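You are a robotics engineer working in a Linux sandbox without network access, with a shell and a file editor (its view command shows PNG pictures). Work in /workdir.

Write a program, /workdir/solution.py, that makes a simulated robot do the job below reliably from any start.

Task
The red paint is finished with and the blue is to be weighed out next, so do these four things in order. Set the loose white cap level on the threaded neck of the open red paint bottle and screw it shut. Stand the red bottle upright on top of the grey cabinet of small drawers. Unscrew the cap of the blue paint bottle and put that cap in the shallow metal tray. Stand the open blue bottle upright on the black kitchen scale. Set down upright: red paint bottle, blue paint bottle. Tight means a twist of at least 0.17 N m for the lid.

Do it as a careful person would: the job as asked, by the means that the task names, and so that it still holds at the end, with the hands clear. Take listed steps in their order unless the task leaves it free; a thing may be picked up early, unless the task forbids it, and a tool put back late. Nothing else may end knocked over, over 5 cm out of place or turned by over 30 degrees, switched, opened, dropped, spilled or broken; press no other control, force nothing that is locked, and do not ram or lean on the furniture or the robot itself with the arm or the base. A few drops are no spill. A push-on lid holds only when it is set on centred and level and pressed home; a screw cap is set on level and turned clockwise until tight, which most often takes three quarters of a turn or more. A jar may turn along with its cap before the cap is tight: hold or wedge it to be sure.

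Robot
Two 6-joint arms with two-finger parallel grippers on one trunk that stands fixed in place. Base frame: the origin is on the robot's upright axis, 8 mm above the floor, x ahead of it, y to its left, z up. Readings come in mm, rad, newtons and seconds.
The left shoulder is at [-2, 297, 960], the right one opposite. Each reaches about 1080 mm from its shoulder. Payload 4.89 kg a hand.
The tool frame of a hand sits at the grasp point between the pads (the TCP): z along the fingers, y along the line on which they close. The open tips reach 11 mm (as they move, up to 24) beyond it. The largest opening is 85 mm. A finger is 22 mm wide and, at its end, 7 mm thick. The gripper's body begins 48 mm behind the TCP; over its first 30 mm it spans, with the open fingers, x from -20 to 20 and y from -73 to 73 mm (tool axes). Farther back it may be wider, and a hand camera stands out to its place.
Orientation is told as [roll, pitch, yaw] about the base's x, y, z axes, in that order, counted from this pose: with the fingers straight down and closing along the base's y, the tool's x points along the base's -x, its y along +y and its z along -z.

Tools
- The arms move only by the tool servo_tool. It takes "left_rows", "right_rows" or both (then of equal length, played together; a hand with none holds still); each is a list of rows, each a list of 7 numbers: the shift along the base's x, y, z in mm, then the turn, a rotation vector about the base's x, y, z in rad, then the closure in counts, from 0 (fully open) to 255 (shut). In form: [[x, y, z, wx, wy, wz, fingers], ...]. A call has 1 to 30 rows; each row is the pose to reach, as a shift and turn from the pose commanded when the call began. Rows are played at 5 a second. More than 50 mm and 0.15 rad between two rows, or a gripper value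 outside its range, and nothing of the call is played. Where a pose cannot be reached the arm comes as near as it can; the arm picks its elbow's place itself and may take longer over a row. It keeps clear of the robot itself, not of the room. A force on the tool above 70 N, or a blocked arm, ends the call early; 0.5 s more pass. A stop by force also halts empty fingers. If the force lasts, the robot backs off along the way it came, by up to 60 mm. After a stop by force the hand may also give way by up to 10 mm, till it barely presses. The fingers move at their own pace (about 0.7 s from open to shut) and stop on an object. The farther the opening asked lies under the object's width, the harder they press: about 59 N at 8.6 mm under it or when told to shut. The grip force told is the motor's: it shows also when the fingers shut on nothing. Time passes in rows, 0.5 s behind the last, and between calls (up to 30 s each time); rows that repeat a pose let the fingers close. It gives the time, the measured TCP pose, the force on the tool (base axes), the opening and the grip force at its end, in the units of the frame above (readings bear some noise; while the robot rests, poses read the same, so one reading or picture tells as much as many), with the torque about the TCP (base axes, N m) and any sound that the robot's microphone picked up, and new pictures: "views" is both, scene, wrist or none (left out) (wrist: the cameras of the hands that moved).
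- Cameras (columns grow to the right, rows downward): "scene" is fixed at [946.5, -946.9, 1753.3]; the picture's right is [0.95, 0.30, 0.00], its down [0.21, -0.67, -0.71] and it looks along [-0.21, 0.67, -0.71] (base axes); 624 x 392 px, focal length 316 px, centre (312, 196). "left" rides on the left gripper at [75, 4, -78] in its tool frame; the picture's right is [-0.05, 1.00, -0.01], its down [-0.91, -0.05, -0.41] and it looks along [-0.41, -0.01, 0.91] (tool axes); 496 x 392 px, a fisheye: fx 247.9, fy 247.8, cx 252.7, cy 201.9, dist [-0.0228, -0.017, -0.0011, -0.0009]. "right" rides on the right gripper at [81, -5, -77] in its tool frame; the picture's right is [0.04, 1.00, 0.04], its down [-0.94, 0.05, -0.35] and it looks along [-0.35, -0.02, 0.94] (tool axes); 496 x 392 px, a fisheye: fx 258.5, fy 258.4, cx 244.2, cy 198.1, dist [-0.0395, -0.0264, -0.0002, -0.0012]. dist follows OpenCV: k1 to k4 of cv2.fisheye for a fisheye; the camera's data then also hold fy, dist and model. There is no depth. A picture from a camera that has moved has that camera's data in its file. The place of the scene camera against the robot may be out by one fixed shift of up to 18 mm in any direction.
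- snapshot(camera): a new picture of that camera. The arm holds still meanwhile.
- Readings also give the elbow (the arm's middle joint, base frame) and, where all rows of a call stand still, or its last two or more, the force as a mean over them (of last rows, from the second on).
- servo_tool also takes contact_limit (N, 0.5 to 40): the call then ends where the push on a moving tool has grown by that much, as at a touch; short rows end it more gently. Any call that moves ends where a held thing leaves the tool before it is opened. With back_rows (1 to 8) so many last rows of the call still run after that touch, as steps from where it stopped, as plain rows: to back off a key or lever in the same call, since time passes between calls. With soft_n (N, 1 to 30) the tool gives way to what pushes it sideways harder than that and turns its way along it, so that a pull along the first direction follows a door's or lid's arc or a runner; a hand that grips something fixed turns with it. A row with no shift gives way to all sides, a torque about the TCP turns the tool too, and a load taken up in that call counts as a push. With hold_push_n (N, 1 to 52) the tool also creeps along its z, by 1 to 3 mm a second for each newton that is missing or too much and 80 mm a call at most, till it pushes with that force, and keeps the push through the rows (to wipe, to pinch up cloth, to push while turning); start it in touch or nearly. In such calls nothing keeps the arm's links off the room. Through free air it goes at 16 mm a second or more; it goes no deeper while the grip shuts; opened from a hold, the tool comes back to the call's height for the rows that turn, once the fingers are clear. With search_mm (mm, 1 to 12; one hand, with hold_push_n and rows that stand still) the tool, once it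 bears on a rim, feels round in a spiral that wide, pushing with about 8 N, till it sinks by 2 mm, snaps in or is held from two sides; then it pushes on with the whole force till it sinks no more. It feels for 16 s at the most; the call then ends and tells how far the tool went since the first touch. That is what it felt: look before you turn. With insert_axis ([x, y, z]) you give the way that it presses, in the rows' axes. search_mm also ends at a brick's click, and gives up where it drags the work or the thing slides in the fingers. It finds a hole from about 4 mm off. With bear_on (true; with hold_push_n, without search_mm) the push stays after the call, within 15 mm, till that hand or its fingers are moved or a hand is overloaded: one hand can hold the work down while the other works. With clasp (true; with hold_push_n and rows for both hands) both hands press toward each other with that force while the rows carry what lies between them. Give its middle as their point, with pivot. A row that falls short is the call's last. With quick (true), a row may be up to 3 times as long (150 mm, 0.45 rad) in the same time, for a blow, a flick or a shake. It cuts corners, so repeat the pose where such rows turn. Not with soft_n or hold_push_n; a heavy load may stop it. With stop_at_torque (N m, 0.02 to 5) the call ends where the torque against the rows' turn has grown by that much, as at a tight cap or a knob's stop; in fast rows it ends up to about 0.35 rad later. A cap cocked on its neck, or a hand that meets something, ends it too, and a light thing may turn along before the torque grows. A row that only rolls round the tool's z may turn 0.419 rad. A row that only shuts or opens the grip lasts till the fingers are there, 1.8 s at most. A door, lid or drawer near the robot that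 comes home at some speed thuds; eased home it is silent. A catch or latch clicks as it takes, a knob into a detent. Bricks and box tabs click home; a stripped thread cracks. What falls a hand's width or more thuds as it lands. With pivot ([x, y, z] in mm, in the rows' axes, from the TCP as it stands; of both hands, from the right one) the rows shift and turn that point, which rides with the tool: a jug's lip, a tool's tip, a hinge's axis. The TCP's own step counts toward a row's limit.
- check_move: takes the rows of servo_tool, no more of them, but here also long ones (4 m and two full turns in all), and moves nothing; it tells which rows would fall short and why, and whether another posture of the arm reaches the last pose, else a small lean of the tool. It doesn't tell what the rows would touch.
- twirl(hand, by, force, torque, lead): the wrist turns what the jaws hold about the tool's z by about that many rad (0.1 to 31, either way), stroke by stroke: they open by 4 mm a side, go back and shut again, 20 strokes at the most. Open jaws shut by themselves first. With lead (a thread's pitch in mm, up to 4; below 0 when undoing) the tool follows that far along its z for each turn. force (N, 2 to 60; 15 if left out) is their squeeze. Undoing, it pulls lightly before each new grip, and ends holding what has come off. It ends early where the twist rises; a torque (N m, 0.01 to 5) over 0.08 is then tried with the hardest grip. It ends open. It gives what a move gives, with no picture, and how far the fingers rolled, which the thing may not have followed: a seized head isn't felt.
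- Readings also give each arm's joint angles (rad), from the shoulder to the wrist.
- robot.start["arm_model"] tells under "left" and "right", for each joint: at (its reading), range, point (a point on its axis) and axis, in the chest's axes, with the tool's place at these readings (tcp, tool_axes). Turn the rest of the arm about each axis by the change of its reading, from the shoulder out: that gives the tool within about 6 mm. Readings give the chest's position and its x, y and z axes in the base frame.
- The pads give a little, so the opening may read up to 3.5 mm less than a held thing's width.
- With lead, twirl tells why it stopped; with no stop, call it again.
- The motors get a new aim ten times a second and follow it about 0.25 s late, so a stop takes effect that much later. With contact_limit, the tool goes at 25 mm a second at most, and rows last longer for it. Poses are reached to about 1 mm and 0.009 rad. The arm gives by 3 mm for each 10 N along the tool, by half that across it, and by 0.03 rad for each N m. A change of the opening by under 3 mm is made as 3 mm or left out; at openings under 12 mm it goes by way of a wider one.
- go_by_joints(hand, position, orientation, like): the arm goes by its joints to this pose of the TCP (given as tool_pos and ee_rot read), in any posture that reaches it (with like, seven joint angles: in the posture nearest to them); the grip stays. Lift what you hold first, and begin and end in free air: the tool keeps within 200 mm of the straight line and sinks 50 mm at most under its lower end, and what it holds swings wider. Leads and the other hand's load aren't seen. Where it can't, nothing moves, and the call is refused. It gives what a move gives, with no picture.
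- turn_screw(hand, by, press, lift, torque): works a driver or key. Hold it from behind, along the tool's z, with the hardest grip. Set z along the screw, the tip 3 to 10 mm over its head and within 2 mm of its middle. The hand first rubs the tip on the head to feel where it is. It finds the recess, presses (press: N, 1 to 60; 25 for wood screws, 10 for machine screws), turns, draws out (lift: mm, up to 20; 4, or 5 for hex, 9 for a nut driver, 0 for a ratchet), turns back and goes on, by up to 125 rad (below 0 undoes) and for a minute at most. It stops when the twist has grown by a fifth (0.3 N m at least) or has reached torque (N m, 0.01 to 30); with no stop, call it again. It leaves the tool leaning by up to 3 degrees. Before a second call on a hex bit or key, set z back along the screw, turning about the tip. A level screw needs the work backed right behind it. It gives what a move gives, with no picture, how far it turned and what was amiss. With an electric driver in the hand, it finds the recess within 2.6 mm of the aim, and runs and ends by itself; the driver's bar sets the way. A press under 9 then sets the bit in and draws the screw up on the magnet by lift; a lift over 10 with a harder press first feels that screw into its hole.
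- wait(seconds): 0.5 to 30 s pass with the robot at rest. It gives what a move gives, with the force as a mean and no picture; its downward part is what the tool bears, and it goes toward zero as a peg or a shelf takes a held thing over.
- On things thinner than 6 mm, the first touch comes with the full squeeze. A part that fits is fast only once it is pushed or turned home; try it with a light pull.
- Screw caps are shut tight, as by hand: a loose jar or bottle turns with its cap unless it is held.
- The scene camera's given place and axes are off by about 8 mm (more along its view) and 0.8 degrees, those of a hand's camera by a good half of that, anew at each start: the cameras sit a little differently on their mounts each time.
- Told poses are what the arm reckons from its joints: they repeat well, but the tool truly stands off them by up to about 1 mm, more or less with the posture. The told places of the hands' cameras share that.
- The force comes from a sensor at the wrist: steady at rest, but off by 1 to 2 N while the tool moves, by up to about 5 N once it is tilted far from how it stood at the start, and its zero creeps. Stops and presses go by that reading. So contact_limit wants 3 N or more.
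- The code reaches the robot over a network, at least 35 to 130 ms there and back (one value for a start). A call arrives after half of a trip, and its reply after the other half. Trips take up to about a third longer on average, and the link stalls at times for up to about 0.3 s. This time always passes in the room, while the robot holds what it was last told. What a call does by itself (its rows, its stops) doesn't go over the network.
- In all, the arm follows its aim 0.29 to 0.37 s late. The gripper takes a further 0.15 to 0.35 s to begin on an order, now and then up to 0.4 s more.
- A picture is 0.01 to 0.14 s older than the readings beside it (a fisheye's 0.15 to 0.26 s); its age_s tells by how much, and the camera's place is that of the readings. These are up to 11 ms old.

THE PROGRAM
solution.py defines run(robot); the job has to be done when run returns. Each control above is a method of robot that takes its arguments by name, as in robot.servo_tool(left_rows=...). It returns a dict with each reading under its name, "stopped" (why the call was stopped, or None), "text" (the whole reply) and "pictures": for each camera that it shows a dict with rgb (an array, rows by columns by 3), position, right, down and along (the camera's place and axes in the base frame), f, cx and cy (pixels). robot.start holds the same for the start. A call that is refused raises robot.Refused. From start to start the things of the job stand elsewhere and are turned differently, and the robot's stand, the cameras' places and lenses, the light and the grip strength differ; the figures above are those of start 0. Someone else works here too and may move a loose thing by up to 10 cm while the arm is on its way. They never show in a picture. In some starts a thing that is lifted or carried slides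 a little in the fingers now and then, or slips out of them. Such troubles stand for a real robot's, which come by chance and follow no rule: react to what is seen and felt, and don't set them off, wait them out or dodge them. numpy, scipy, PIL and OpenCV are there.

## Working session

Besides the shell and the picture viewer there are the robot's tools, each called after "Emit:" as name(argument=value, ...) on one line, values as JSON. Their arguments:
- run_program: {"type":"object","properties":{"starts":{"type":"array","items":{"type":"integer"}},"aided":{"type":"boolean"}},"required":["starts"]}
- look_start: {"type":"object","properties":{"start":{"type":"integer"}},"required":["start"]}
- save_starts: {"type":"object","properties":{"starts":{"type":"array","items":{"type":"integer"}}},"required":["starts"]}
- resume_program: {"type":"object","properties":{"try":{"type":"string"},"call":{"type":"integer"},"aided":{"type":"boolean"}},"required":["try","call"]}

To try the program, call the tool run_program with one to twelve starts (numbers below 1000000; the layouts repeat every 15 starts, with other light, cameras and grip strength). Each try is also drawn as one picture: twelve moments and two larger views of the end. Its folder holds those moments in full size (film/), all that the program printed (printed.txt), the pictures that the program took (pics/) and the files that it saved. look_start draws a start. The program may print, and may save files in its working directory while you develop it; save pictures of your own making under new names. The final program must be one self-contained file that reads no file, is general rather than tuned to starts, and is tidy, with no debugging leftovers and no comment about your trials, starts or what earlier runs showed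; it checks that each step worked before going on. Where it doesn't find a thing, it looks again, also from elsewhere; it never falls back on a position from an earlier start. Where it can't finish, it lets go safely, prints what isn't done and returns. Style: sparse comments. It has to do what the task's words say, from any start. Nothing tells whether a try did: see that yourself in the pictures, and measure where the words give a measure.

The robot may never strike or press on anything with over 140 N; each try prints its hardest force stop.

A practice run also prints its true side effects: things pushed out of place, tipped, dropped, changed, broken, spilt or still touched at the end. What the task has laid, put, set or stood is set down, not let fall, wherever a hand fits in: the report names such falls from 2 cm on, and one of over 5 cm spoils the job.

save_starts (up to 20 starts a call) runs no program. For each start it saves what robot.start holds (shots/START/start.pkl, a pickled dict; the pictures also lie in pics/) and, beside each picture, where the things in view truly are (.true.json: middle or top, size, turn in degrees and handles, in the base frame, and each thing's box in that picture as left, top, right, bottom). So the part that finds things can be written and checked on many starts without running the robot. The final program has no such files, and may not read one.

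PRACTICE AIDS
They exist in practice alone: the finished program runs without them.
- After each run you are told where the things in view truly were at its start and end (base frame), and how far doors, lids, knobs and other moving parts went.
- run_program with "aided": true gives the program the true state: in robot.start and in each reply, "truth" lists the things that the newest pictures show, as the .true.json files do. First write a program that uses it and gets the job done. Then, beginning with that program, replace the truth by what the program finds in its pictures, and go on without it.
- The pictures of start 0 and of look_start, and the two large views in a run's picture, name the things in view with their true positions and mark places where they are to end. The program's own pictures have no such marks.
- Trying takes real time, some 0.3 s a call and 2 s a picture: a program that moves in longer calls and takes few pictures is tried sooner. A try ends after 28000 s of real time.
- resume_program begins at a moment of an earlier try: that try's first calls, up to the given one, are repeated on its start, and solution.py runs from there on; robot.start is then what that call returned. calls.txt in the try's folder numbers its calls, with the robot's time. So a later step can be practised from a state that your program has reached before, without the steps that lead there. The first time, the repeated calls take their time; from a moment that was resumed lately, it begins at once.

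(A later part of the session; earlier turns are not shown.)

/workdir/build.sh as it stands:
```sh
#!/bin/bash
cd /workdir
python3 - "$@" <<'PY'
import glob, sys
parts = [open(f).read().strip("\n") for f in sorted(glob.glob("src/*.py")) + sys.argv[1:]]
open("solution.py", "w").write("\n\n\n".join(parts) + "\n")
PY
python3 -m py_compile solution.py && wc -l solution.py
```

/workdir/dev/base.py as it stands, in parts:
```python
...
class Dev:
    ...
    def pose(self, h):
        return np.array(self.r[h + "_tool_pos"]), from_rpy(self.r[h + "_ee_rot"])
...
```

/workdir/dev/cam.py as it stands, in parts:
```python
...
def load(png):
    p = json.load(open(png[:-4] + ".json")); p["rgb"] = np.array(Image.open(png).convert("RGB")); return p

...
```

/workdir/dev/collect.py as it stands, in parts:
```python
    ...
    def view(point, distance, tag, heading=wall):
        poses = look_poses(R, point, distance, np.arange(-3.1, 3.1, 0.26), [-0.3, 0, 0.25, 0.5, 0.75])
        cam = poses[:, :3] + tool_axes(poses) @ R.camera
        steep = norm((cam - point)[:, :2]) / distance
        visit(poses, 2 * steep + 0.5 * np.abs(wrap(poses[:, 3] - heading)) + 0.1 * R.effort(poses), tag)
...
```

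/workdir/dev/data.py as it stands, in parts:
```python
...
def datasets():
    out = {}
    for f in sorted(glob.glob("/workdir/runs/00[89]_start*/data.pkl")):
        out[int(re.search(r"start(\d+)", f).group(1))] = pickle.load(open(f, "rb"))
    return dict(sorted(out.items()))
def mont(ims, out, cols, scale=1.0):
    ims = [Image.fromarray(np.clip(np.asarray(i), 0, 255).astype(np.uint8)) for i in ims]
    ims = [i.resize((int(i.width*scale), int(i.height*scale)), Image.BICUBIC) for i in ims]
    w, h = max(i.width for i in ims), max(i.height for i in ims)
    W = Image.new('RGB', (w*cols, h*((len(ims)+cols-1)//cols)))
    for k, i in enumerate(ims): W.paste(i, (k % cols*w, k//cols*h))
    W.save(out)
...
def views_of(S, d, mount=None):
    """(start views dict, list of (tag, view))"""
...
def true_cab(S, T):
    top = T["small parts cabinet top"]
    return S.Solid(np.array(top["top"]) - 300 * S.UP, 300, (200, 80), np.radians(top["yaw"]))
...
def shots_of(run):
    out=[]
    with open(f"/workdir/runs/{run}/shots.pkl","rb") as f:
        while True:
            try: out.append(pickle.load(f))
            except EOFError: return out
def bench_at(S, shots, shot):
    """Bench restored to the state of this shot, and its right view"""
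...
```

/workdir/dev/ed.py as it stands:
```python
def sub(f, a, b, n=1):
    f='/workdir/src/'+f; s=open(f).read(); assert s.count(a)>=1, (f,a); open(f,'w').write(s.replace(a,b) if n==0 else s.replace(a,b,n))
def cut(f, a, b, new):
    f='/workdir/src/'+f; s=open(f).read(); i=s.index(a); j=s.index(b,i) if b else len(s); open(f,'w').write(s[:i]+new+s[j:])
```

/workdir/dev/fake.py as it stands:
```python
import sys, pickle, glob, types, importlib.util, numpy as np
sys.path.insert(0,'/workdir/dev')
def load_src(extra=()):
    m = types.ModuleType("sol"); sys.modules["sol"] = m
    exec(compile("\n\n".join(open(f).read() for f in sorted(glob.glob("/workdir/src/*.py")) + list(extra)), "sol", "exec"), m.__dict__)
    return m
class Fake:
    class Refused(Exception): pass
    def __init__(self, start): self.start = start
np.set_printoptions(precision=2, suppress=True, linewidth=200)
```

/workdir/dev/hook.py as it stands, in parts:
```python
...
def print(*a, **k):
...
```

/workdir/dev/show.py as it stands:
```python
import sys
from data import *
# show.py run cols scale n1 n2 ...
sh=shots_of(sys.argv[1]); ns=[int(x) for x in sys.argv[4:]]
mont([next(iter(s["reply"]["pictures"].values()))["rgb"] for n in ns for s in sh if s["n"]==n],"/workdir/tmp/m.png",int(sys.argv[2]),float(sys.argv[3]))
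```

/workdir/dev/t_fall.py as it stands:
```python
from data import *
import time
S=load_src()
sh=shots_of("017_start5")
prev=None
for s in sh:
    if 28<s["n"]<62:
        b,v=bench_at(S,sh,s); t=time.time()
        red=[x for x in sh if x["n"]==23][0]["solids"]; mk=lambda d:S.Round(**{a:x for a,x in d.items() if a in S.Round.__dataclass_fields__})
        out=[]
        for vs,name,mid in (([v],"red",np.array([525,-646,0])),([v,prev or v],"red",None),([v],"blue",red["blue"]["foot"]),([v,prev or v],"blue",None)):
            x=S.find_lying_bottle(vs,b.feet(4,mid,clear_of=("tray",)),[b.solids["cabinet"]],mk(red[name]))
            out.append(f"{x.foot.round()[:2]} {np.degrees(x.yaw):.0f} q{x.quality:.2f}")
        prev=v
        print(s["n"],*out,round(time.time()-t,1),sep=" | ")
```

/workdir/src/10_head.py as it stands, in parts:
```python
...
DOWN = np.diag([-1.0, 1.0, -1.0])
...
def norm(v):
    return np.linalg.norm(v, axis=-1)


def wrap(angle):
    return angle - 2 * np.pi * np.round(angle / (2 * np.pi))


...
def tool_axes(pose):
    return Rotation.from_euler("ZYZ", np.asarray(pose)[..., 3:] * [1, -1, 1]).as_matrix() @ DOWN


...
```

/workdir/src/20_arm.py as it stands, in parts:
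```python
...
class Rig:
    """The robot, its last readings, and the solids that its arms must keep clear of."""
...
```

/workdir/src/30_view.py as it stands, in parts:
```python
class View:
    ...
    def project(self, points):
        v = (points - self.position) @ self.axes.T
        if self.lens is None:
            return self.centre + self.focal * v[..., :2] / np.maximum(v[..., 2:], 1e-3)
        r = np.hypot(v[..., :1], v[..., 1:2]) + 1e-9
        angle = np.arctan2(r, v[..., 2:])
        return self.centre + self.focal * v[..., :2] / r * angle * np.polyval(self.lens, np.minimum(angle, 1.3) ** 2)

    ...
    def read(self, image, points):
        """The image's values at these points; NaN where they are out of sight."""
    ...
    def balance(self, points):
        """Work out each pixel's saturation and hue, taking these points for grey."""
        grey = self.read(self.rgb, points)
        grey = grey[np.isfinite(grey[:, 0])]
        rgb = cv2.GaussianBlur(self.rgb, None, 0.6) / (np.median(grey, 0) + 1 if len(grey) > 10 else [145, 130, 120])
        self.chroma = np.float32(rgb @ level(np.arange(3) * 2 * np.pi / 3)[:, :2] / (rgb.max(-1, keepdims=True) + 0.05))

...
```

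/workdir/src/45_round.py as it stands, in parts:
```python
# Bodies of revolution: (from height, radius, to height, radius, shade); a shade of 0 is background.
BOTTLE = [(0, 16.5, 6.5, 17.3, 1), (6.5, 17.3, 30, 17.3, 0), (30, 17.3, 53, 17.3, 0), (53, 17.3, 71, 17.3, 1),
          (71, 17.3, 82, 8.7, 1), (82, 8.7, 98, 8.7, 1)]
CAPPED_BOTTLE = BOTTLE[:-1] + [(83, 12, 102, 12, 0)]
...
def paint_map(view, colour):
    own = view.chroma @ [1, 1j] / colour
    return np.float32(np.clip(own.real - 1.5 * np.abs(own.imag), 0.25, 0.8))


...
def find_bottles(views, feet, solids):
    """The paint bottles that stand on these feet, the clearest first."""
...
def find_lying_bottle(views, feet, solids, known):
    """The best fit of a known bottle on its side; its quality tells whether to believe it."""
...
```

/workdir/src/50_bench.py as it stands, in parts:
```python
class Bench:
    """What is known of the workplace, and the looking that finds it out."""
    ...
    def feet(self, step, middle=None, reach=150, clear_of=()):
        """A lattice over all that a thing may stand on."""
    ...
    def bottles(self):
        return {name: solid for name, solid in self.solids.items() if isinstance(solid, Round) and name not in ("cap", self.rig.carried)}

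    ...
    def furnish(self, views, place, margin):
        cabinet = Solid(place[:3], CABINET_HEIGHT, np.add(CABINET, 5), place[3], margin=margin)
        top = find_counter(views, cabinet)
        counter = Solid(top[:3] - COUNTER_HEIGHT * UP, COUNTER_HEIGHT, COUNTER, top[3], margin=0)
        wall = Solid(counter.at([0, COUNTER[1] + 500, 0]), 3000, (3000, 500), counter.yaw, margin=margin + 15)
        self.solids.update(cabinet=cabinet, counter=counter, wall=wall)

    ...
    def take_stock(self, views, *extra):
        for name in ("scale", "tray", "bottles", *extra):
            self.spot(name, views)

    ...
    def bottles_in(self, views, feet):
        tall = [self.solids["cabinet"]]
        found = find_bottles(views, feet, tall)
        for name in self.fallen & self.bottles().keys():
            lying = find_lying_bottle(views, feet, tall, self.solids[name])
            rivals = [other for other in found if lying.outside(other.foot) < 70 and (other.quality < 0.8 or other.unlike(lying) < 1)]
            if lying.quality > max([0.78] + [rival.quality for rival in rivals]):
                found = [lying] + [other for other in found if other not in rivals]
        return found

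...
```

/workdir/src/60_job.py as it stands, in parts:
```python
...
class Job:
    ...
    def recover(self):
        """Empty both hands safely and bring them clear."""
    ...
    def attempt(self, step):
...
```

```bash
cd /workdir && ./lg 018_start5 1 200 150 | grep -v "look_at\|spot \(scale\|tray\|cap\) True" | head -150
```

```text
1 t12 survey>ready_holder>travel l 12  [ 330  250 1300] w 70.4 gf 0 
    truth red paint bottle [ 527. -699.  855.] tilt 0
    truth blue paint bottle [ 406. -598.  855.] tilt 0
    truth scrap tray [  469. -1117.   817.] tilt 0
2 t16 survey>ready_holder>flip_to l 0  [ 330   60 1200] w 70.4 gf 0 
3 t20 survey>let_go>travel l 19  [ 390  440 1150] w 70.4 gf 0 
    truth kitchen scale [ 427. -918.  815.] tilt 0
    spot bottles False  bottle 7:[  693 -1020]h12c0.90 red:[ 527 -699]h-8o0.86 bottle 9:[ 683 -938]h36c0.86 bottle 10:[  686 -1157]h104c0.82 blue:[ 40
    truth lid0 [ 382. -335.  814.] tilt 0
12 t52 survey>explore>calibrate>touch>grip r 1  [ 389 -345  965] w 0.0 gf 36 
13 t54 survey>explore>calibrate>touch>travel r 7  [ 437 -335  860] w 0.0 gf 36 
14 t58 survey>explore>calibrate>touch>feel r 30  [ 437 -335  829] w 0.0 gf 36 STOP touch
15 t59 survey>explore>calibrate>touch>line r 3  [ 437 -335  844] w 0.0 gf 35 
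    spot bottles False  bottle 7:[  691 -1017]h12c0.97 red:[ 527 -699]h-9o0.93 bottle 9:[ 681 -936]h36c0.94 bottle 10:[  685 -1153]h104c0.86 blue:[ 40
    spot red True [ 527.3 -698.4  805.7] 0.8
26 t96 cap_red>make_room>move_bottle>pick>grip r 1  [ 521 -711 1011] w 54.4 gf 0 
27 t102 cap_red>make_room>move_bottle>pick>travel r 25  [ 515 -745  971] w 54.4 gf 0 
28 t103 cap_red>make_room>move_bottle>pick>shoot r 1  [ 515 -745  971] w 54.4 gf 0 
    spot red True [ 527.1 -697.7  805.7] 0.9
29 t106 cap_red>make_room>move_bottle>pick>reach_in>line r 6  [ 520 -721  921] w 54.4 gf 0 
30 t112 cap_red>make_room>move_bottle>pick>reach_in>feel r 30  [ 528 -698  872] w 54.4 gf 0 
31 t114 cap_red>make_room>move_bottle>pick>grip r 1  [ 528 -698  872] w 34.9 gf 16 
32 t116 cap_red>make_room>move_bottle>pick>lift>line r 3  [ 527 -698  889] w 34.9 gf 16 
    truth held red paint bottle [ 9. -0. 15.] tilt 0
33 t121 cap_red>make_room>move_bottle>put>travel r 20  [ 412 -263  896] w 34.9 gf 17 
34 t122 cap_red>make_room>move_bottle>put>shoot r 1  [ 412 -263  896] w 34.9 gf 16 
35 t127 cap_red>make_room>move_bottle>put>feel r 22  [ 412 -263  872] w 34.9 gf 16 STOP touch
36 t128 cap_red>make_room>move_bottle>put>release>grip r 1  [ 412 -263  872] w 54.1 gf 0 
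    truth red paint bottle [ 412. -264.  855.] tilt 0
37 t130 cap_red>make_room>move_bottle>put>line r 9  [ 436 -304  970] w 54.1 gf 0 
38 t131 cap_red>make_room>move_bottle>put>shoot r 1  [ 436 -304  971] w 54.1 gf 0 
    spot red True [ 411.  -263.5  805.7] 0.84
39 t135 cap_red>make_room>watch>travel r 9  [ 411 -264  996] w 54.1 gf 0 
40 t136 cap_red>make_room>watch>shoot r 1  [ 411 -264  996] w 54.1 gf 0 
    spot red True [ 411.8 -263.3  805.7] 0.83
41 t138 cap_red>touch_top>touch>grip r 1  [ 411 -264  996] w 0.0 gf 37 
42 t140 cap_red>touch_top>touch>travel r 5  [ 411 -264  948] w 0.0 gf 35 
43 t144 cap_red>touch_top>touch>feel r 21  [ 412 -264  927] w 0.0 gf 36 STOP touch
44 t145 cap_red>touch_top>touch>line r 3  [ 412 -264  942] w 0.0 gf 36 
45 t147 cap_red>watch>travel r 5  [ 411 -264  995] w 0.0 gf 35 
46 t148 cap_red>watch>shoot r 1  [ 411 -264  995] w 0.0 gf 35 
    spot red True [ 411.8 -263.2  805.7] 0.85
47 t155 cap_red>hold>travel l 25  [ 377 -203  868] w 70.4 gf 0 
48 t156 cap_red>hold>watch>travel r 1  [ 411 -264  995] w 0.0 gf 36 
49 t157 cap_red>hold>watch>shoot r 1  [ 411 -264  995] w 0.0 gf 36 
    spot red True [ 411.7 -263.1  805.7] 0.85
50 t159 cap_red>hold>reach_in>line l 3  [ 384 -215  867] w 70.4 gf 0 
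51 t165 cap_red>hold>reach_in>feel l 30  [ 412 -263  864] w 70.4 gf 0 
52 t168 cap_red>hold>grip l 1  [ 412 -263  864] w 33.7 gf 41 
53 t168 cap_red>hold>watch>travel r 1  [ 411 -264  995] w 0.0 gf 35 
54 t169 cap_red>hold>watch>shoot r 1  [ 411 -264  995] w 0.0 gf 36 
    spot red True [ 410.7 -264.   805.7] 0.87
55 t172 cap_red>pick_cap>pick>grip r 1  [ 411 -264  995] w 42.0 gf 0 
56 t174 cap_red>pick_cap>pick>travel r 6  [ 380 -336  941] w 42.0 gf 0 
57 t174 cap_red>pick_cap>pick>shoot r 1  [ 380 -336  941] w 42.0 gf 0 
58 t177 cap_red>pick_cap>pick>reach_in>line r 6  [ 381 -335  887] w 42.0 gf 0 
59 t183 cap_red>pick_cap>pick>reach_in>feel r 30  [ 380 -335  832] w 42.0 gf 0 
60 t184 cap_red>pick_cap>pick>grip r 1  [ 380 -335  832] w 23.6 gf 17 
61 t186 cap_red>pick_cap>pick>lift>line r 3  [ 381 -336  849] w 23.6 gf 17 
    truth held lid [-1. -0. 18.] tilt 0
62 t189 cap_red>seat_cap>travel r 9  [ 411 -264  948] w 23.6 gf 18 
63 t190 cap_red>seat_cap>shoot r 1  [ 411 -264  948] w 23.6 gf 17 
64 t194 cap_red>seat_cap>feel r 22  [ 411 -264  930] w 23.6 gf 17 STOP touch
PRINT seat True [ 0.2 -0.1 25.7]
65 t198 cap_red>seat_cap r 3 {'hold_push_n': 8, 'search_mm': 7} [ 411 -265  920] w 23.6 gf 18 STOP stopped in row 3 (right hand): it sank and bears ag
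    TEXT the right tool went since the first touch: [0.7, -0.9, -9.5]
    truth held red paint bottle [-0. -0. 65.] tilt 0
PRINT searched [ 0.6 -1.  16.3]
66 t199 cap_red>seat_cap>release>grip r 1  [ 411 -265  920] w 31.6 gf 0 
67 t226 cap_red>twirl r 0 {'by': 12, 'force': 30, 'lead': 4.0, 'torque': 0.32} [ 411 -265  917] w 35.2 gf 0 STOP the twist at the wrist rose to the to
    TEXT fingers rolled: 4.887 | strokes: 4 | stopped: the twist at the wrist rose to the torque asked for
68 t227 cap_red>grip r 1  [ 411 -265  917] w 42.3 gf 0 
69 t229 cap_red>line r 5  [ 410 -265  948] w 42.3 gf 0 
70 t230 cap_red>touch_top>touch>grip r 1  [ 410 -265  948] w 0.0 gf 36 
71 t231 cap_red>touch_top>touch>travel r 1  [ 410 -263  948] w 0.0 gf 36 
72 t234 cap_red>touch_top>touch>feel r 21  [ 410 -264  931] w 0.0 gf 35 STOP touch
73 t236 cap_red>touch_top>touch>line r 3  [ 410 -264  946] w 0.0 gf 35 
PRINT top over rim 3.4 98.1
74 t237 cap_red>line r 5  [ 410 -264  986] w 0.0 gf 36 
75 t239 shelve_red>let_go>grip l 1  [ 412 -263  864] w 70.4 gf 0 
76 t241 shelve_red>let_go>line l 7  [ 377 -202  869] w 70.4 gf 0 
77 t247 shelve_red>let_go>travel l 25  [ 390  440 1150] w 70.4 gf 0 
    spot red True [ 410.8 -264.9  805.7] 0.96
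80 t252 shelve_red>move_bottle>pick>grip r 1  [ 441 -269 1047] w 54.1 gf 0 
81 t254 shelve_red>move_bottle>pick>travel r 7  [ 364 -253  971] w 54.1 gf 0 
82 t255 shelve_red>move_bottle>pick>shoot r 1  [ 364 -253  971] w 54.1 gf 0 
    spot red True [ 410.9 -265.1  805.7] 0.88
83 t258 shelve_red>move_bottle>pick>reach_in>line r 6  [ 387 -260  921] w 54.1 gf 0 
84 t265 shelve_red>move_bottle>pick>reach_in>feel r 30  [ 411 -266  872] w 54.1 gf 0 
85 t266 shelve_red>move_bottle>pick>grip r 1  [ 411 -266  872] w 34.9 gf 16 
86 t267 shelve_red>move_bottle>pick>lift>line r 3  [ 411 -266  890] w 34.9 gf 16 
    truth held red paint bottle [ 7. -0. 16.] tilt 0
    truth held lid [-12.  -0. -24.] tilt 0
87 t273 shelve_red>move_bottle>put>travel r 18  [ 632 -422 1197] w 34.9 gf 16 
88 t274 shelve_red>move_bottle>put>shoot r 1  [ 632 -422 1197] w 34.9 gf 16 
89 t278 shelve_red>move_bottle>put>feel r 22  [ 632 -422 1172] w 34.9 gf 16 STOP touch
90 t279 shelve_red>move_bottle>put>release>grip r 1  [ 632 -422 1172] w 54.1 gf 0 
    truth red paint bottle [ 632. -422. 1155.] tilt 0
    truth lid1 [ 632. -422. 1199.] tilt 0
91 t282 shelve_red>move_bottle>put>line r 9  [ 590 -397 1270] w 54.1 gf 0 
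92 t283 shelve_red>move_bottle>put>shoot r 1  [ 590 -397 1270] w 54.1 gf 0 
    spot red True [ 631.1 -421.5 1105.7] 0.91
    spot blue True [ 406.7 -597.5  805.7] 0.72
100 t308 uncap_blue>make_room>move_bottle>pick>travel r 23  [ 372 -631  971] w 54.1 gf 0 
101 t309 uncap_blue>make_room>move_bottle>pick>shoot r 1  [ 372 -631  971] w 54.1 gf 0 
    spot blue True [ 406.3 -597.1  805.7] 0.94
102 t311 uncap_blue>make_room>move_bottle>pick>reach_in>line r 6  [ 389 -614  922] w 54.1 gf 0 
103 t318 uncap_blue>make_room>move_bottle>pick>reach_in>feel r 30  [ 406 -597  872] w 54.1 gf 0 
104 t320 uncap_blue>make_room>move_bottle>pick>grip r 1  [ 406 -597  872] w 34.9 gf 16 
105 t321 uncap_blue>make_room>move_bottle>pick>lift>line r 3  [ 406 -597  890] w 34.9 gf 16 
    truth held blue paint bottle [ 8. -1. 16.] tilt 0
106 t325 uncap_blue>make_room>move_bottle>put>travel r 8  [ 393 -439  897] w 34.9 gf 16 
107 t325 uncap_blue>make_room>move_bottle>put>shoot r 1  [ 393 -439  897] w 34.9 gf 16 
108 t330 uncap_blue>make_room>move_bottle>put>feel r 22  [ 393 -439  872] w 34.9 gf 16 STOP touch
109 t331 uncap_blue>make_room>move_bottle>put>release>grip r 1  [ 393 -439  872] w 54.1 gf 0 
    truth blue paint bottle [ 393. -440.  855.] tilt 0
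110 t334 uncap_blue>make_room>move_bottle>put>line r 9  [ 370 -481  970] w 54.1 gf 0 
111 t334 uncap_blue>make_room>move_bottle>put>shoot r 1  [ 370 -481  970] w 54.1 gf 0 
    spot blue True [ 392.8 -438.8  805.7] 0.94
112 t338 uncap_blue>make_room>watch>travel r 9  [ 393 -440  995] w 54.1 gf 0 
113 t338 uncap_blue>make_room>watch>shoot r 1  [ 393 -439  995] w 54.1 gf 0 
    spot blue True [ 392.6 -439.4  805.7] 0.95
114 t344 uncap_blue>hold>travel l 16  [ 373   -1 1022] w 70.4 gf 0 
115 t348 uncap_blue>hold>travel l 15  [ 357 -379  869] w 70.4 gf 0 
116 t348 uncap_blue>hold>watch>travel r 1  [ 393 -439  995] w 54.1 gf 0 
117 t349 uncap_blue>hold>watch>shoot r 1  [ 393 -439  996] w 54.1 gf 0 
    spot blue True [ 392.5 -439.4  805.7] 0.95
118 t351 uncap_blue>hold>reach_in>line l 3  [ 365 -392  868] w 70.4 gf 0 
119 t358 uncap_blue>hold>reach_in>feel l 30  [ 392 -439  865] w 70.4 gf 0 
120 t360 uncap_blue>hold>grip l 1  [ 392 -439  865] w 34.0 gf 44 
121 t361 uncap_blue>hold>watch>travel r 1  [ 393 -439  995] w 54.1 gf 0 
122 t362 uncap_blue>hold>watch>shoot r 1  [ 393 -439  996] w 54.1 gf 0 
    spot blue True [ 390.8 -440.3  805.7] 0.95
123 t364 uncap_blue>unscrew>touch_top>touch>grip r 1  [ 393 -439  996] w 0.0 gf 35 
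124 t366 uncap_blue>unscrew>touch_top>touch>travel r 5  [ 391 -440  948] w 0.0 gf 34 
125 t369 uncap_blue>unscrew>touch_top>touch>feel r 21  [ 391 -440  931] w 0.0 gf 34 STOP touch
126 t370 uncap_blue>unscrew>touch_top>touch>line r 3  [ 391 -440  946] w 0.0 gf 35 
127 t372 uncap_blue>unscrew>grip r 1  [ 391 -440  946] w 41.7 gf 0 
128 t376 uncap_blue>unscrew>feel r 19  [ 390 -440  917] w 41.7 gf 0 
129 t408 uncap_blue>unscrew>twirl r 0 {'by': -14, 'force': 30, 'lead': -4.0, 'torque': 1.0} [ 391 -440  927] w 23.6 gf 44 STOP it has come off its thr
    TEXT fingers rolled: -6.807 | strokes: 3 | stopped: it has come off its thread and is still held
130 t409 uncap_blue>unscrew>grip r 1  [ 391 -440  926] w 23.6 gf 19 
131 t410 uncap_blue>unscrew>lift>line r 3  [ 391 -440  944] w 23.6 gf 19 
    truth held lid [ 0.  0. 18.] tilt 0
132 t418 uncap_blue>lay_in_tray>travel r 24  [  450 -1110   880] w 23.6 gf 19 
    truth held scrap tray [-20.  -2.  63.] tilt 0
133 t419 uncap_blue>lay_in_tray>shoot r 1  [  451 -1110   879] w 23.6 gf 19 
134 t425 uncap_blue>lay_in_tray>feel r 30  [  451 -1109   835] w 23.6 gf 19 STOP touch
    truth held scrap tray [-20.  -3.  18.] tilt 0
PRINT tray at 0.7 [-0.3  0.   0. ]
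```

```bash
cd /workdir && cat > dev/resume.py <<'EOF'
def restore(robot, run_name, n):
    """A Job as it stood at the last shot up to call n of that run."""
    import sys
    sys.path.insert(0, "/workdir/dev")
    shots = []
    with open(f"/workdir/runs/{run_name}/shots.pkl", "rb") as f:
        while True:
            try:
                shots.append(_pickle.load(f))
            except EOFError:
                break

    class Fake:
        start = shots[0]["start"]
    job = Job(Fake)
    shot = [s for s in shots if s["n"] <= n][-1]
    rig = job.rig
    rig.robot, rig.reply = robot, {**rig.reply, **robot.start}
    rig.solids.clear()
    for k, v in shot["solids"].items():
        cls = Round if "colour" in v or k == "cap" else Solid
        rig.solids[k] = cls(**{a: x for a, x in v.items() if a in cls.__dataclass_fields__})
    job.bench.mount[:] = shot["mount"]
    for arm in rig.arms.values():
        a, b, c = Rotation.from_matrix(arm.axes @ DOWN).as_euler("ZYZ")
        arm.pose = np.r_[arm.position, wrap(a + np.pi), b, wrap(c + np.pi)]
        if b < 0.02:
            arm.pose[3:] = wrap(a + c), 0, 0
        assert np.abs(tool_axes(arm.pose) - arm.axes).max() < 0.03
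        arm.aim, arm.aim_axes, arm.opening = arm.position, arm.axes, arm.width
    job.holder.flipped = True
    job.holder.opening = 70 if job.holder.width > 60 else 0
    return job
EOF
cat > dev/r1.py <<'EOF'
def run(robot):
    job = restore(robot, "017_start5", 28)
    job.rig.carried = "red"
    job.recover()
    for step in (job.cap_red, job.shelve_red, job.uncap_blue, job.weigh_blue):
        if not job.attempt(step):
            return
    print("Done.")
EOF
./build.sh dev/hook.py dev/resume.py dev/r1.py; sed -n 25,32p runs/017_start5/calls.txt | cut -c1-150
```

```text
1640 solution.py
25 99.3 s servo_tool
26 100.8 s servo_tool
27 102.0 s servo_tool
28 105.1 s servo_tool
29 106.5 s servo_tool
30 107.4 s servo_tool
31 113.0 s servo_tool
32 113.9 s servo_tool
```

Emit:
resume_program(try="017_start5", call=28, aided=true)

```text
start 5: the program ran to its end; ended at 1091 s after 274 calls; force stops 0; side effects: red paint tipped; picture: runs/019_start5/film.png
truly, at the start (base frame, mm): red paint bottle middle [527.0, -699.0, 855.0], turned 46.0 degrees; small parts cabinet top top [641.0, -420.0, 1106.0], turned -88.0 degrees; blue paint bottle middle [406.0, -598.0, 855.0], turned 92.0 degrees; scrap tray middle [469.0, -1117.0, 817.0], turned 73.0 degrees; kitchen scale pan top [421.0, -901.0, 824.0], turned 19.0 degrees; model brick middle [590.0, -383.0, 1040.0], turned 100.0 degrees; top second small parts cabinet drawer middle [634.0, -371.0, 1053.0], slid to 0.0 (shut 0.0, open 125.0); top third small parts cabinet drawer middle [638.0, -468.0, 1053.0], slid to 0.0 (shut 0.0, open 125.0); top left small parts cabinet drawer middle [631.0, -275.0, 1053.0], slid to 0.0 (shut 0.0, open 125.0); top right small parts cabinet drawer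 middle [641.0, -565.0, 1053.0], slid to 0.0 (shut 0.0, open 125.0); model brick middle [594.0, -480.0, 967.0], turned 79.0 degrees; second second small parts cabinet drawer middle [634.0, -371.0, 980.0], slid to 0.0 (shut 0.0, open 125.0); second third small parts cabinet drawer middle [638.0, -468.0, 980.0], slid to 0.0 (shut 0.0, open 125.0); lid middle [406.0, -598.0, 899.0], turned 92.0 degrees; second left small parts cabinet drawer middle [631.0, -275.0, 980.0], slid to -0.0 (shut 0.0, open 125.0); second right small parts cabinet drawer middle [641.0, -565.0, 980.0], slid to 0.0 (shut 0.0, open 125.0)
truly, at the end (base frame, mm): red paint bottle middle [402.0, -714.0, 824.0], turned 75.0 degrees; small parts cabinet top top [641.0, -420.0, 1106.0], turned -88.0 degrees; blue paint bottle middle [406.0, -598.0, 855.0], turned 92.0 degrees; scrap tray middle [469.0, -1117.0, 817.0], turned 73.0 degrees; kitchen scale pan top [421.0, -901.0, 824.0], turned 19.0 degrees; lid middle [690.0, -1018.0, 899.0], turned -72.0 degrees; lid middle [680.0, -937.0, 899.0], turned -120.0 degrees; lid middle [684.0, -1154.0, 899.0], turned -126.0 degrees; kitchen scale tare button middle [507.0, -981.0, 825.0], slid to -0.0 (shut 0.0, open 2.0); lid middle [697.0, -871.0, 899.0], turned -56.0 degrees; foam offcut middle [470.0, -1082.0, 815.0], turned 170.0 degrees; orange paint bottle middle [690.0, -1018.0, 855.0], turned -72.0 degrees; sand paint bottle middle [680.0, -937.0, 855.0], turned -120.0 degrees; foam offcut middle [482.0, -1122.0, 815.0], turned 120.0 degrees; kitchen scale middle [427.0, -918.0, 815.0], turned 19.0 degrees; foam offcut middle [448.0, -1144.0, 815.0], turned 70.0 degrees
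truly, parts that move: top second small parts cabinet drawer slides from 0 (shut) to 125 (open) mm: 0 at the start, 0 to 0 on the way, 0 at the end; top third small parts cabinet drawer slides from 0 (shut) to 125 (open) mm: 0 at the start, 0 to 0 on the way, 0 at the end; top left small parts cabinet drawer slides from 0 (shut) to 125 (open) mm: 0 at the start, 0 to 0 on the way, 0 at the end; top right small parts cabinet drawer slides from 0 (shut) to 125 (open) mm: 0 at the start, 0 to 0 on the way, 0 at the end; second second small parts cabinet drawer slides from 0 (shut) to 125 (open) mm: 0 at the start, 0 to 0 on the way, 0 at the end; second third small parts cabinet drawer slides from 0 (shut) to 125 (open) mm: 0 at the start, 0 to 0 on the way, 0 at the end; second left small parts cabinet drawer slides from 0 (shut) to 125 (open) mm: -0 at the start, -0 to -0 on the way, -0 at the end; second right small parts cabinet drawer slides from 0 (shut) to 125 (open) mm: 0 at the start, 0 to 0 on the way, 0 at the end
cap_red: red: not seen in front of the fingers
cap_red: red: not seen in front of the fingers
cap_red: red: not seen in front of the fingers
cap_red: red: not seen in front of the fingers
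cap_red: red: not seen in front of the fingers
```

```bash
cd /workdir && ./lg 019_start5 1 50 170 | grep -v "look_at\|spot \(scale\|tray\|cap\) True" | head -80
```

```text
1 t106 grip r 1  [ 476 -621  974] w 50.3 gf 0 
    truth red paint bottle [ 525. -646.  824.] tilt 90
    truth blue paint bottle [ 406. -598.  855.] tilt 0
    truth scrap tray [  469. -1117.   817.] tilt 0
2 t107 let_go>travel l 1  [ 390  440 1150] w 70.4 gf 0 
    truth kitchen scale [ 427. -918.  815.] tilt 0
    spot bottles False  bottle 7:[  690 -1018]h13c0.97 red:[ 527 -644]h-6o0.90 bottle 9:[ 681 -937]h36c0.82 bottle 10:[  684 -1154]h104c0.86 blue:[ 406 -598]h-136c0.92 bo
    spot red True [ 526.7 -644.   806.9] 0.87
11 t135 cap_red>stand_up>tip_up>pick>grip r 1  [ 586 -755  973] w 54.4 gf 0 
12 t142 cap_red>stand_up>tip_up>pick>travel r 21  [ 536 -722  949] w 54.4 gf 0 
13 t146 cap_red>stand_up>tip_up>pick>travel r 21  [ 487 -689  926] w 54.4 gf 0 
14 t147 cap_red>stand_up>tip_up>pick>shoot r 1  [ 487 -689  926] w 54.4 gf 0 
    spot red True [ 526.7 -643.   806.9] 0.91
15 t152 cap_red>stand_up>tip_up>pick>reach_in>line r 6  [ 507 -665  881] w 54.4 gf 0 
16 t159 cap_red>stand_up>tip_up>pick>reach_in>feel r 30  [ 528 -641  835] w 54.4 gf 0 
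17 t160 cap_red>stand_up>tip_up>pick>grip r 1  [ 528 -641  835] w 34.9 gf 16 
18 t161 cap_red>stand_up>tip_up>pick>lift>line r 3  [ 528 -641  853] w 34.9 gf 15 
    truth held red paint bottle [11. -0.  7.] tilt 90
19 t166 cap_red>stand_up>tip_up>put>travel r 14  [ 406 -713  861] w 34.9 gf 16 
20 t167 cap_red>stand_up>tip_up>put>shoot r 1  [ 406 -713  861] w 34.9 gf 15 
21 t172 cap_red>stand_up>tip_up>put>feel r 22  [ 406 -713  835] w 34.9 gf 15 STOP touch
22 t173 cap_red>stand_up>tip_up>put>release>grip r 1  [ 406 -713  835] w 54.1 gf 0 
    truth red paint bottle [ 402. -714.  824.] tilt 90
23 t176 cap_red>stand_up>tip_up>put>line r 9  [ 346 -698  926] w 54.1 gf 0 
    truth lid0 [ 382. -335.  814.] tilt 0
24 t176 cap_red>stand_up>tip_up>put>shoot r 1  [ 346 -698  926] w 54.1 gf 0 
    spot red True [ 404.7 -713.9  806.9] 0.92
25 t183 cap_red>stand_up>tip_up>pick>travel r 12  [ 460 -728  938] w 54.1 gf 0 
26 t184 cap_red>stand_up>tip_up>pick>shoot r 1  [ 460 -728  938] w 54.1 gf 0 
    spot red False [ 404.7 -713.9  806.9] 0.92
    spot red True [ 403.3 -714.5  806.9] 0.86
31 t206 cap_red>stand_up>tip_up>pick>travel r 19  [ 430 -730  965] w 54.1 gf 0 
32 t210 cap_red>stand_up>tip_up>pick>travel r 19  [ 456 -733  945] w 54.1 gf 0 
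33 t215 cap_red>stand_up>tip_up>pick>travel r 18  [ 480 -735  930] w 54.1 gf 0 
34 t216 cap_red>stand_up>tip_up>pick>shoot r 1  [ 480 -735  930] w 54.1 gf 0 
    spot red False [ 403.3 -714.5  806.9] 0.86
    spot red True [ 403.3 -714.8  806.9] 0.86
39 t238 cap_red>stand_up>tip_up>pick>travel r 19  [ 429 -730  964] w 54.1 gf 0 
40 t242 cap_red>stand_up>tip_up>pick>travel r 19  [ 456 -732  946] w 54.1 gf 0 
41 t247 cap_red>stand_up>tip_up>pick>travel r 18  [ 480 -735  929] w 54.1 gf 0 
42 t248 cap_red>stand_up>tip_up>pick>shoot r 1  [ 480 -735  929] w 54.1 gf 0 
    spot red False [ 403.3 -714.8  806.9] 0.86
    spot red True [ 403.5 -714.5  806.9] 0.86
47 t270 cap_red>stand_up>tip_up>pick>travel r 19  [ 429 -730  964] w 54.1 gf 0 
48 t274 cap_red>stand_up>tip_up>pick>travel r 19  [ 456 -733  946] w 54.1 gf 0 
49 t279 cap_red>stand_up>tip_up>pick>travel r 18  [ 481 -735  929] w 54.1 gf 0 
50 t280 cap_red>stand_up>tip_up>pick>shoot r 1  [ 480 -735  929] w 54.1 gf 0 
    spot red False [ 403.5 -714.5  806.9] 0.86
```

```bash
cd /workdir/dev && python3 show.py 019_start5 3 0.7 14 24 26 34 && python3 -c "
from data import *
for s in shots_of('019_start5'):
    if s['n'] in (14,24,26,34): print(s['pose'])"
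```

```text
[ 486.86 -689.05  925.82   -2.3    -0.6     3.14]
[ 346.17 -697.58  926.32   -3.4    -0.6     3.14]
[ 460.22 -728.63  938.6    -3.4     0.35    3.14]
[ 480.27 -734.84  929.59   -3.4     0.54    3.14]
```

View /workdir/tmp/m.png

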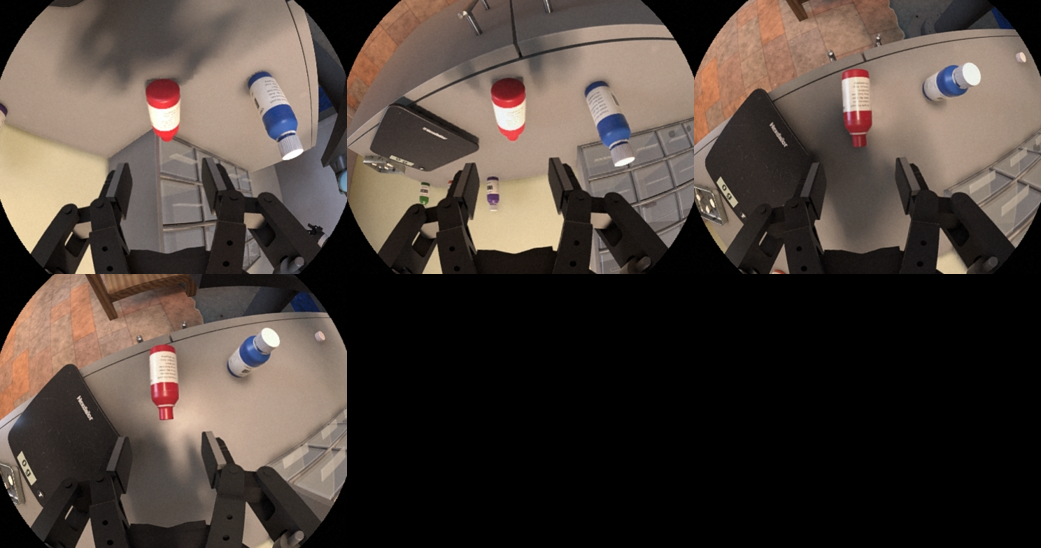

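```bash
cd /workdir/dev && cat > t_fall3.py <<'EOF'
from data import *
S=load_src()
sh=shots_of("019_start5")
cases=[]
for s in sh:
    if s["n"] in (10,14,24,26,30,34):
        b,v=bench_at(S,[dict(sh[0],start=shots_of("017_start5")[0]["start"])],s); cases.append((s["n"],b,v))
def go():
    out=[]
    for n,b,v in cases:
        k=b.solids["red"]; f=b.feet(4,k.foot,clear_of=("tray",))
        x=S.find_lying_bottle([v],f,[b.solids["cabinet"]],k)
        out.append(f"{n}:{x.foot[:2].round(1)}{x.quality:.2f}")
    print(*out)
go()
for ring,lab,sho,neck in ((9,53,71,82),(11,53,71,82),(11,55,71,82),(11,55,73,84),(9,55,74,82)):
    S.BOTTLE[:]=[(0, 16.5, ring, 17.3, 1), (ring, 17.3, 30, 17.3, 0), (30, 17.3, lab, 17.3, 0), (lab, 17.3, sho, 17.3, 1),(sho, 17.3, neck, 8.7, 1), (neck, 8.7, 98, 8.7, 1)]
    print(ring,lab,sho,neck); go()
n,b,v=cases[-1]; k=b.solids["red"]; m=S.paint_map(v,k.colour); p=v.project(k.foot+17*S.UP).astype(int)
print(k.colour, v.read(v.chroma,k.foot+17*S.UP+13*k.up+np.zeros((1,3))))
w=np.s_[p[1]-75:p[1]+75,p[0]-75:p[0]+75]
mont([v.rgb[w],np.dstack([m[w]*300]*3)],"/workdir/tmp/m.png",2,3)
EOF
python3 t_fall3.py
```

```text
10:[ 526.7 -644. ]0.87 14:[ 526.7 -643. ]0.91 24:[ 404.7 -713.9]0.92 26:[ 403.8 -714.5]0.76 30:[ 403.3 -714.5]0.86 34:[ 403.9 -714.6]0.76
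9 53 71 82
10:[ 526.3 -644.3]0.92 14:[ 526.  -643.7]0.97 24:[ 403.7 -713.6]0.97 26:[ 403.5 -714.4]0.81 30:[ 403.  -714.3]0.89 34:[ 403.5 -714.3]0.81
11 53 71 82
10:[ 526.  -644.8]0.92 14:[ 525.5 -644.2]0.98 24:[ 403.  -713.3]0.97 26:[ 402.9 -714.2]0.81 30:[ 402.3 -714.2]0.89 34:[ 403.  -714.2]0.82
11 55 71 82
10:[ 525.6 -645.1]0.91 14:[ 525.3 -644.5]0.99 24:[ 402.6 -713.2]0.98 26:[ 402.4 -714.1]0.81 30:[ 401.8 -714. ]0.88 34:[ 402.5 -714.2]0.81
11 55 73 84
10:[ 525.5 -645.2]0.91 14:[ 525.3 -644.5]0.99 24:[ 402.6 -713.3]0.98 26:[ 402.2 -714.1]0.81 30:[ 401.7 -714.1]0.88 34:[ 402.3 -714.1]0.81
9 55 74 82
10:[ 525.8 -644.9]0.89 14:[ 525.9 -644.1]0.96 24:[ 403.4 -713.5]0.96 26:[ 402.9 -714.1]0.79 30:[ 402.2 -714.1]0.87 34:[ 402.9 -714.1]0.78
(0.6421555876731873-0.0680592879652977j) [[ 0.3  -0.01]]
```

View /workdir/tmp/m.png

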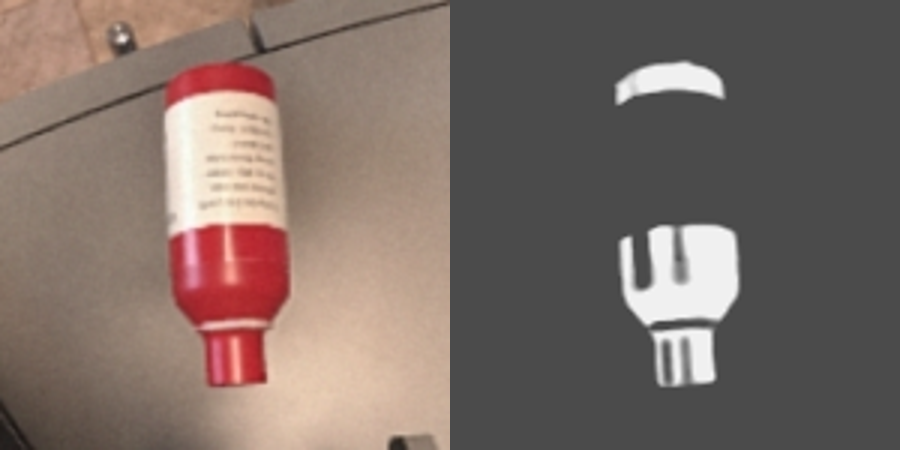

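```bash
cd /workdir/dev && cat > t_stand.py <<'EOF'
from data import *
import glob,os,sys
S=load_src()
cases=[]
for run in ("016_start1","016_start2","016_start3","017_start4","017_start6","017_start9","018_start5"):
    sh=shots_of(run)
    for s in sh:
        T={t["name"]:t for t in s["reply"].get("truth",[])}
        w=s["where"]
        if any(x in w for x in("pick","hover","watch","put","put_bottle")) and not s["carried"] and "pick_cap" not in w:
            name="red" if w[2] in("cap_red","shelve_red") or "cap_red" in w or "shelve_red" in w else "blue"
            if name+" paint bottle" not in T: continue
            b,v=bench_at(S,sh,s); t=np.array(T[name+" paint bottle"]["centre"])
            cases.append((run,s["n"],name,"watch" in w,b,v,t))
print(len(cases))
def go():
    E=[]
    for run,n,name,top,b,v,t in cases:
        f=S.find_bottles([v],b.feet(4,t,60,clear_of=("tray",)),[b.solids["cabinet"]])
        f=[x for x in f if S.norm((x.foot-t)[:2])<15]
        E.append((top,S.norm((f[0].foot-t)[:2]),f[0].quality) if f else (top,np.nan,np.nan))
    E=np.array(E)
    for top in (0,1):
        e=E[E[:,0]==top]; print("  top",top,len(e),"miss",np.isnan(e[:,1]).sum(),"err",np.nanpercentile(e[:,1],[50,90,100]),"q",np.nanpercentile(e[:,2],[0,10,50]))
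go()
for ring,lab,sho,neck in ((10.5,54,71,82),):
    S.BOTTLE[:]=[(0, 16.5, ring, 17.3, 1), (ring, 17.3, 30, 17.3, 0), (30, 17.3, lab, 17.3, 0), (lab, 17.3, sho, 17.3, 1),(sho, 17.3, neck, 8.7, 1), (neck, 8.7, 98, 8.7, 1)]
    S.CAPPED_BOTTLE[:-1]=S.BOTTLE[:-1]
    print(ring,lab,sho,neck); go()
import cv2
_p=S.paint_map
S.paint_map=lambda v,c: cv2.morphologyEx(_p(v,c),cv2.MORPH_CLOSE,cv2.getStructuringElement(cv2.MORPH_ELLIPSE,(5,5)))
print("closed"); go()
EOF
time python3 t_stand.py
```

```text
78
  top 0 37 miss 0 err [1.1  1.9  3.65] q [0.81 0.85 0.91]
  top 1 41 miss 0 err [0.98 1.72 2.11] q [0.78 0.83 0.87]
10.5 54 71 82
  top 0 37 miss 0 err [0.97 2.11 2.7 ] q [0.81 0.84 0.89]
  top 1 41 miss 0 err [1.06 1.71 2.07] q [0.77 0.82 0.86]
closed
  top 0 37 miss 0 err [0.95 1.99 2.65] q [0.87 0.89 0.92]
  top 1 41 miss 0 err [1.05 1.69 2.04] q [0.89 0.89 0.93]
real	1m9.253s
user	1m8.020s
sys	0m1.273s
```

```bash
cd /workdir/dev && python3 - <<'EOF'
from ed import *
sub('45_round.py','''BOTTLE = [(0, 16.5, 6.5, 17.3, 1), (6.5, 17.3, 30, 17.3, 0), (30, 17.3, 53, 17.3, 0), (53, 17.3, 71, 17.3, 1),''','''BOTTLE = [(0, 16.5, 10, 17.3, 1), (10, 17.3, 30, 17.3, 0), (30, 17.3, 54, 17.3, 0), (54, 17.3, 71, 17.3, 1),''')
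sub('45_round.py','''    own = view.chroma @ [1, 1j] / colour
    return np.float32(np.clip(own.real - 1.5 * np.abs(own.imag), 0.25, 0.8))
''','''    """Where the picture has this colour, with the glints filled in."""
    own = view.chroma @ [1, 1j] / colour
    paint = np.float32(np.clip(own.real - 1.5 * np.abs(own.imag), 0.25, 0.8))
    return cv2.morphologyEx(paint, cv2.MORPH_CLOSE, cv2.getStructuringElement(cv2.MORPH_ELLIPSE, (5, 5)))
''')
sub('50_bench.py','max([0.78] +','max([0.76] +')
EOF
cat > t_over.py <<'EOF'
from data import *
S=load_src()
for n,d in datasets().items():
    T=d["truth"]; cab=true_cab(S,T)
    first,vs=views_of(S,d); views=[v for tag,v in vs if tag.startswith("survey")]
    rig=S.Rig(Fake(d["start"])); b=S.Bench(rig); b.furnish(views,np.r_[cab.foot,cab.yaw],10)
    for v in views: v.balance(b.feet(15))
    b.take_stock(views,"cap")
    out=[]
    for k,x in b.bottles().items():
        tn=min((t for t in T if t.endswith("bottle")),key=lambda t:S.norm((np.array(T[t]["centre"])-x.foot)[:2]))
        e=S.norm((np.array(T[tn]["centre"])-x.foot)[:2])
        out.append(f"{k[:4]}={tn[:3]}{'' if e<8 else '!%d'%e}{'c' if x.capped else 'o'}{x.quality:.2f}")
    print(n,*out,[k for k in("cap","tray","scale") if k not in b.solids])
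EOF
python3 t_over.py; python3 t_fall.py | cut -c1-130 | head -15;  python3 t_fall3.py | head -1
```

```text
0 red=redo0.98 bott=sanc0.93 bott=orac0.93 blue=bluc0.91 bott=san!66c0.87 bott=grec0.84 []
1 red=redo0.86 bott=gre!10c0.84 bott=orac0.83 blue=bluc0.81 bott=sanc0.80 bott=vioc0.75 []
2 bott=orac0.95 red=redo0.94 blue=bluc0.89 bott=grec0.85 bott=san!72c0.83 []
3 bott=ora!10c0.80 bott=san!8c0.78 red=redo0.76 bott=gre!14c0.70 bott=san!81c0.70 []
4 red=redo0.96 bott=orac0.95 bott=sanc0.95 bott=san!65c0.84 blue=bluc0.83 bott=grec0.81 []
5 red=redo0.97 bott=orac0.95 bott=sanc0.89 blue=bluc0.88 bott=vioc0.85 bott=grec0.85 []
6 bott=orac0.92 bott=ora!87c0.91 red=redo0.91 bott=ora!159c0.85 bott=grec0.76 blue=bluc0.74 []
7 red=redo0.90 bott=san!8c0.87 blue=bluc0.84 bott=ora!9c0.83 bott=san!78c0.81 bott=gre!9c0.72 []
8 bott=sanc0.92 bott=orac0.91 red=redo0.90 bott=san!78c0.88 blue=bluc0.85 bott=grec0.77 []
9 bott=sanc0.94 bott=orac0.93 red=redo0.92 blue=bluc0.92 bott=vioc0.85 bott=grec0.79 []
10 bott=orac0.93 red=redo0.93 bott=sanc0.91 bott=grec0.87 bott=san!68c0.87 []
11 red=redo0.88 bott=sanc0.86 bott=orac0.86 bott=san!88c0.78 blue=bluc0.77 bott=ora!118c0.70 []
13 red=redo0.94 bott=orac0.93 bott=sanc0.93 bott=san!84c0.92 blue=bluc0.90 bott=grec0.87 []
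14 bott=ora!11c0.92 bott=san!10c0.92 blue=bluc0.87 red=redo0.87 bott=san!75c0.83 bott=gre!14c0.77 []
32 | [ 526. -646.] 50 q0.96 | [ 526. -646.] 50 q0.96 | [ 405. -629.] 92 q0.60 | [ 405. -629.] 92 q0.60 | 1.1
34 | [ 527. -645.] 49 q0.98 | [ 526. -645.] 49 q0.96 | [ 397. -613.] 62 q0.50 | [ 387. -611.] 8 q0.26 | 1.1
36 | [ 527. -643.] 49 q0.98 | [ 527. -644.] 49 q0.97 | [ 391. -550.] -25 q0.68 | [ 411. -549.] -139 q0.35 | 1.0
38 | [ 526. -645.] 48 q0.96 | [ 526. -645.] 49 q0.95 | [ 392. -611.] 91 q0.54 | [ 392. -550.] -29 q0.37 | 1.0
40 | [ 527. -645.] 48 q0.97 | [ 526. -645.] 49 q0.96 | [ 365. -638.] -133 q0.14 | [ 384. -583.] -41 q0.27 | 0.9
42 | [ 525. -644.] 49 q0.97 | [ 526. -645.] 49 q0.96 | [ 404. -628.] 81 q0.66 | [ 408. -592.] -101 q0.47 | 1.0
44 | [ 526. -644.] 49 q0.98 | [ 526. -644.] 49 q0.97 | [ 389. -608.] 39 q0.38 | [ 693. -598.] -32 q0.31 | 1.0
46 | [ 528. -643.] 48 q0.97 | [ 527. -643.] 49 q0.96 | [ 414. -549.] -150 q0.69 | [ 693. -598.] -32 q0.31 | 0.9
48 | [ 527. -644.] 49 q0.98 | [ 527. -644.] 49 q0.98 | [ 402. -570.] -85 q0.52 | [ 288. -185.] -6 q0.22 | 1.0
50 | [ 525. -644.] 49 q0.95 | [ 526. -644.] 49 q0.95 | [ 319. -467.] -59 q0.52 | [ 401. -572.] -78 q0.33 | 1.1
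53 | [ 526. -646.] 51 q0.97 | [ 525. -645.] 49 q0.95 | [ 424. -610.] -162 q0.41 | [ 424. -608.] -156 q0.29 | 1.1
55 | [ 526. -645.] 48 q0.98 | [ 526. -645.] 49 q0.96 | [ 362. -631.] -135 q0.15 | [ 416. -596.] -124 q0.37 | 0.9
57 | [ 527. -644.] 49 q0.98 | [ 527. -645.] 49 q0.97 | [ 375. -685.] -133 q0.00 | [ 403. -581.] -83 q0.48 | 0.9
59 | [ 525. -644.] 49 q0.96 | [ 526. -644.] 49 q0.95 | [ 348. -609.] -161 q0.15 | [ 404. -582.] -87 q0.39 | 1.0
61 | [ 525. -645.] 49 q0.98 | [ 525. -645.] 49 q0.97 | [ 369. -625.] -140 q0.42 | [ 411. -582.] -96 q0.27 | 1.3
10:[ 526.  -644.8]0.96 14:[ 525.6 -644.1]0.99 24:[ 403.1 -713.4]0.98 26:[ 402.9 -714.2]0.89 30:[ 402.3 -714.2]0.94 34:[ 403.  -714.3]0.90
```

```bash
cd /workdir/dev && python3 - <<'EOF'
from data import *
S=load_src(); ims=[]
for n in (3,10):
    d=datasets()[n]; T=d["truth"]; cab=true_cab(S,T)
    first,vs=views_of(S,d); views=[v for tag,v in vs if tag.startswith("survey")]
    rig=S.Rig(Fake(d["start"])); b=S.Bench(rig); b.furnish(views,np.r_[cab.foot,cab.yaw],10)
    for v in views: v.balance(b.feet(15))
    t=np.array(T["blue paint bottle"]["centre"])
    for v in views:
        p=np.clip(v.project(t).astype(int),[0,0],[495,391]); im=np.pad(v.rgb,((60,60),(60,60),(0,0))); ims.append(im[p[1]:p[1]+120,p[0]:p[0]+120])
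        print(n,[(x.foot.round(),round(x.quality,2),round(x.hue)) for x in S.find_bottles([v],b.feet(4,t,40),[b.solids["cabinet"]])],t)
    print(n,[(x.foot.round(),round(x.quality,2),round(x.hue)) for x in S.find_bottles(views,b.feet(4,t,40),[b.solids["cabinet"]])])
mont(ims,"/workdir/tmp/m.png",6,1.5)
EOF
```

```text
3 [(array([696., -29., 794.]), np.float64(0.93), -128)] [701. -29. 843.]
3 [(array([703., -35., 794.]), np.float64(0.9), -129)] [701. -29. 843.]
3 [(array([708., -36., 794.]), np.float64(0.88), -128)] [701. -29. 843.]
3 []
10 [(array([ 444., -392.,  796.]), np.float64(0.91), -131)] [ 445. -395.  845.]
10 [(array([ 444., -391.,  796.]), np.float64(0.92), -133)] [ 445. -395.  845.]
10 [(array([ 444., -388.,  796.]), np.float64(0.87), -133)] [ 445. -395.  845.]
10 []
```

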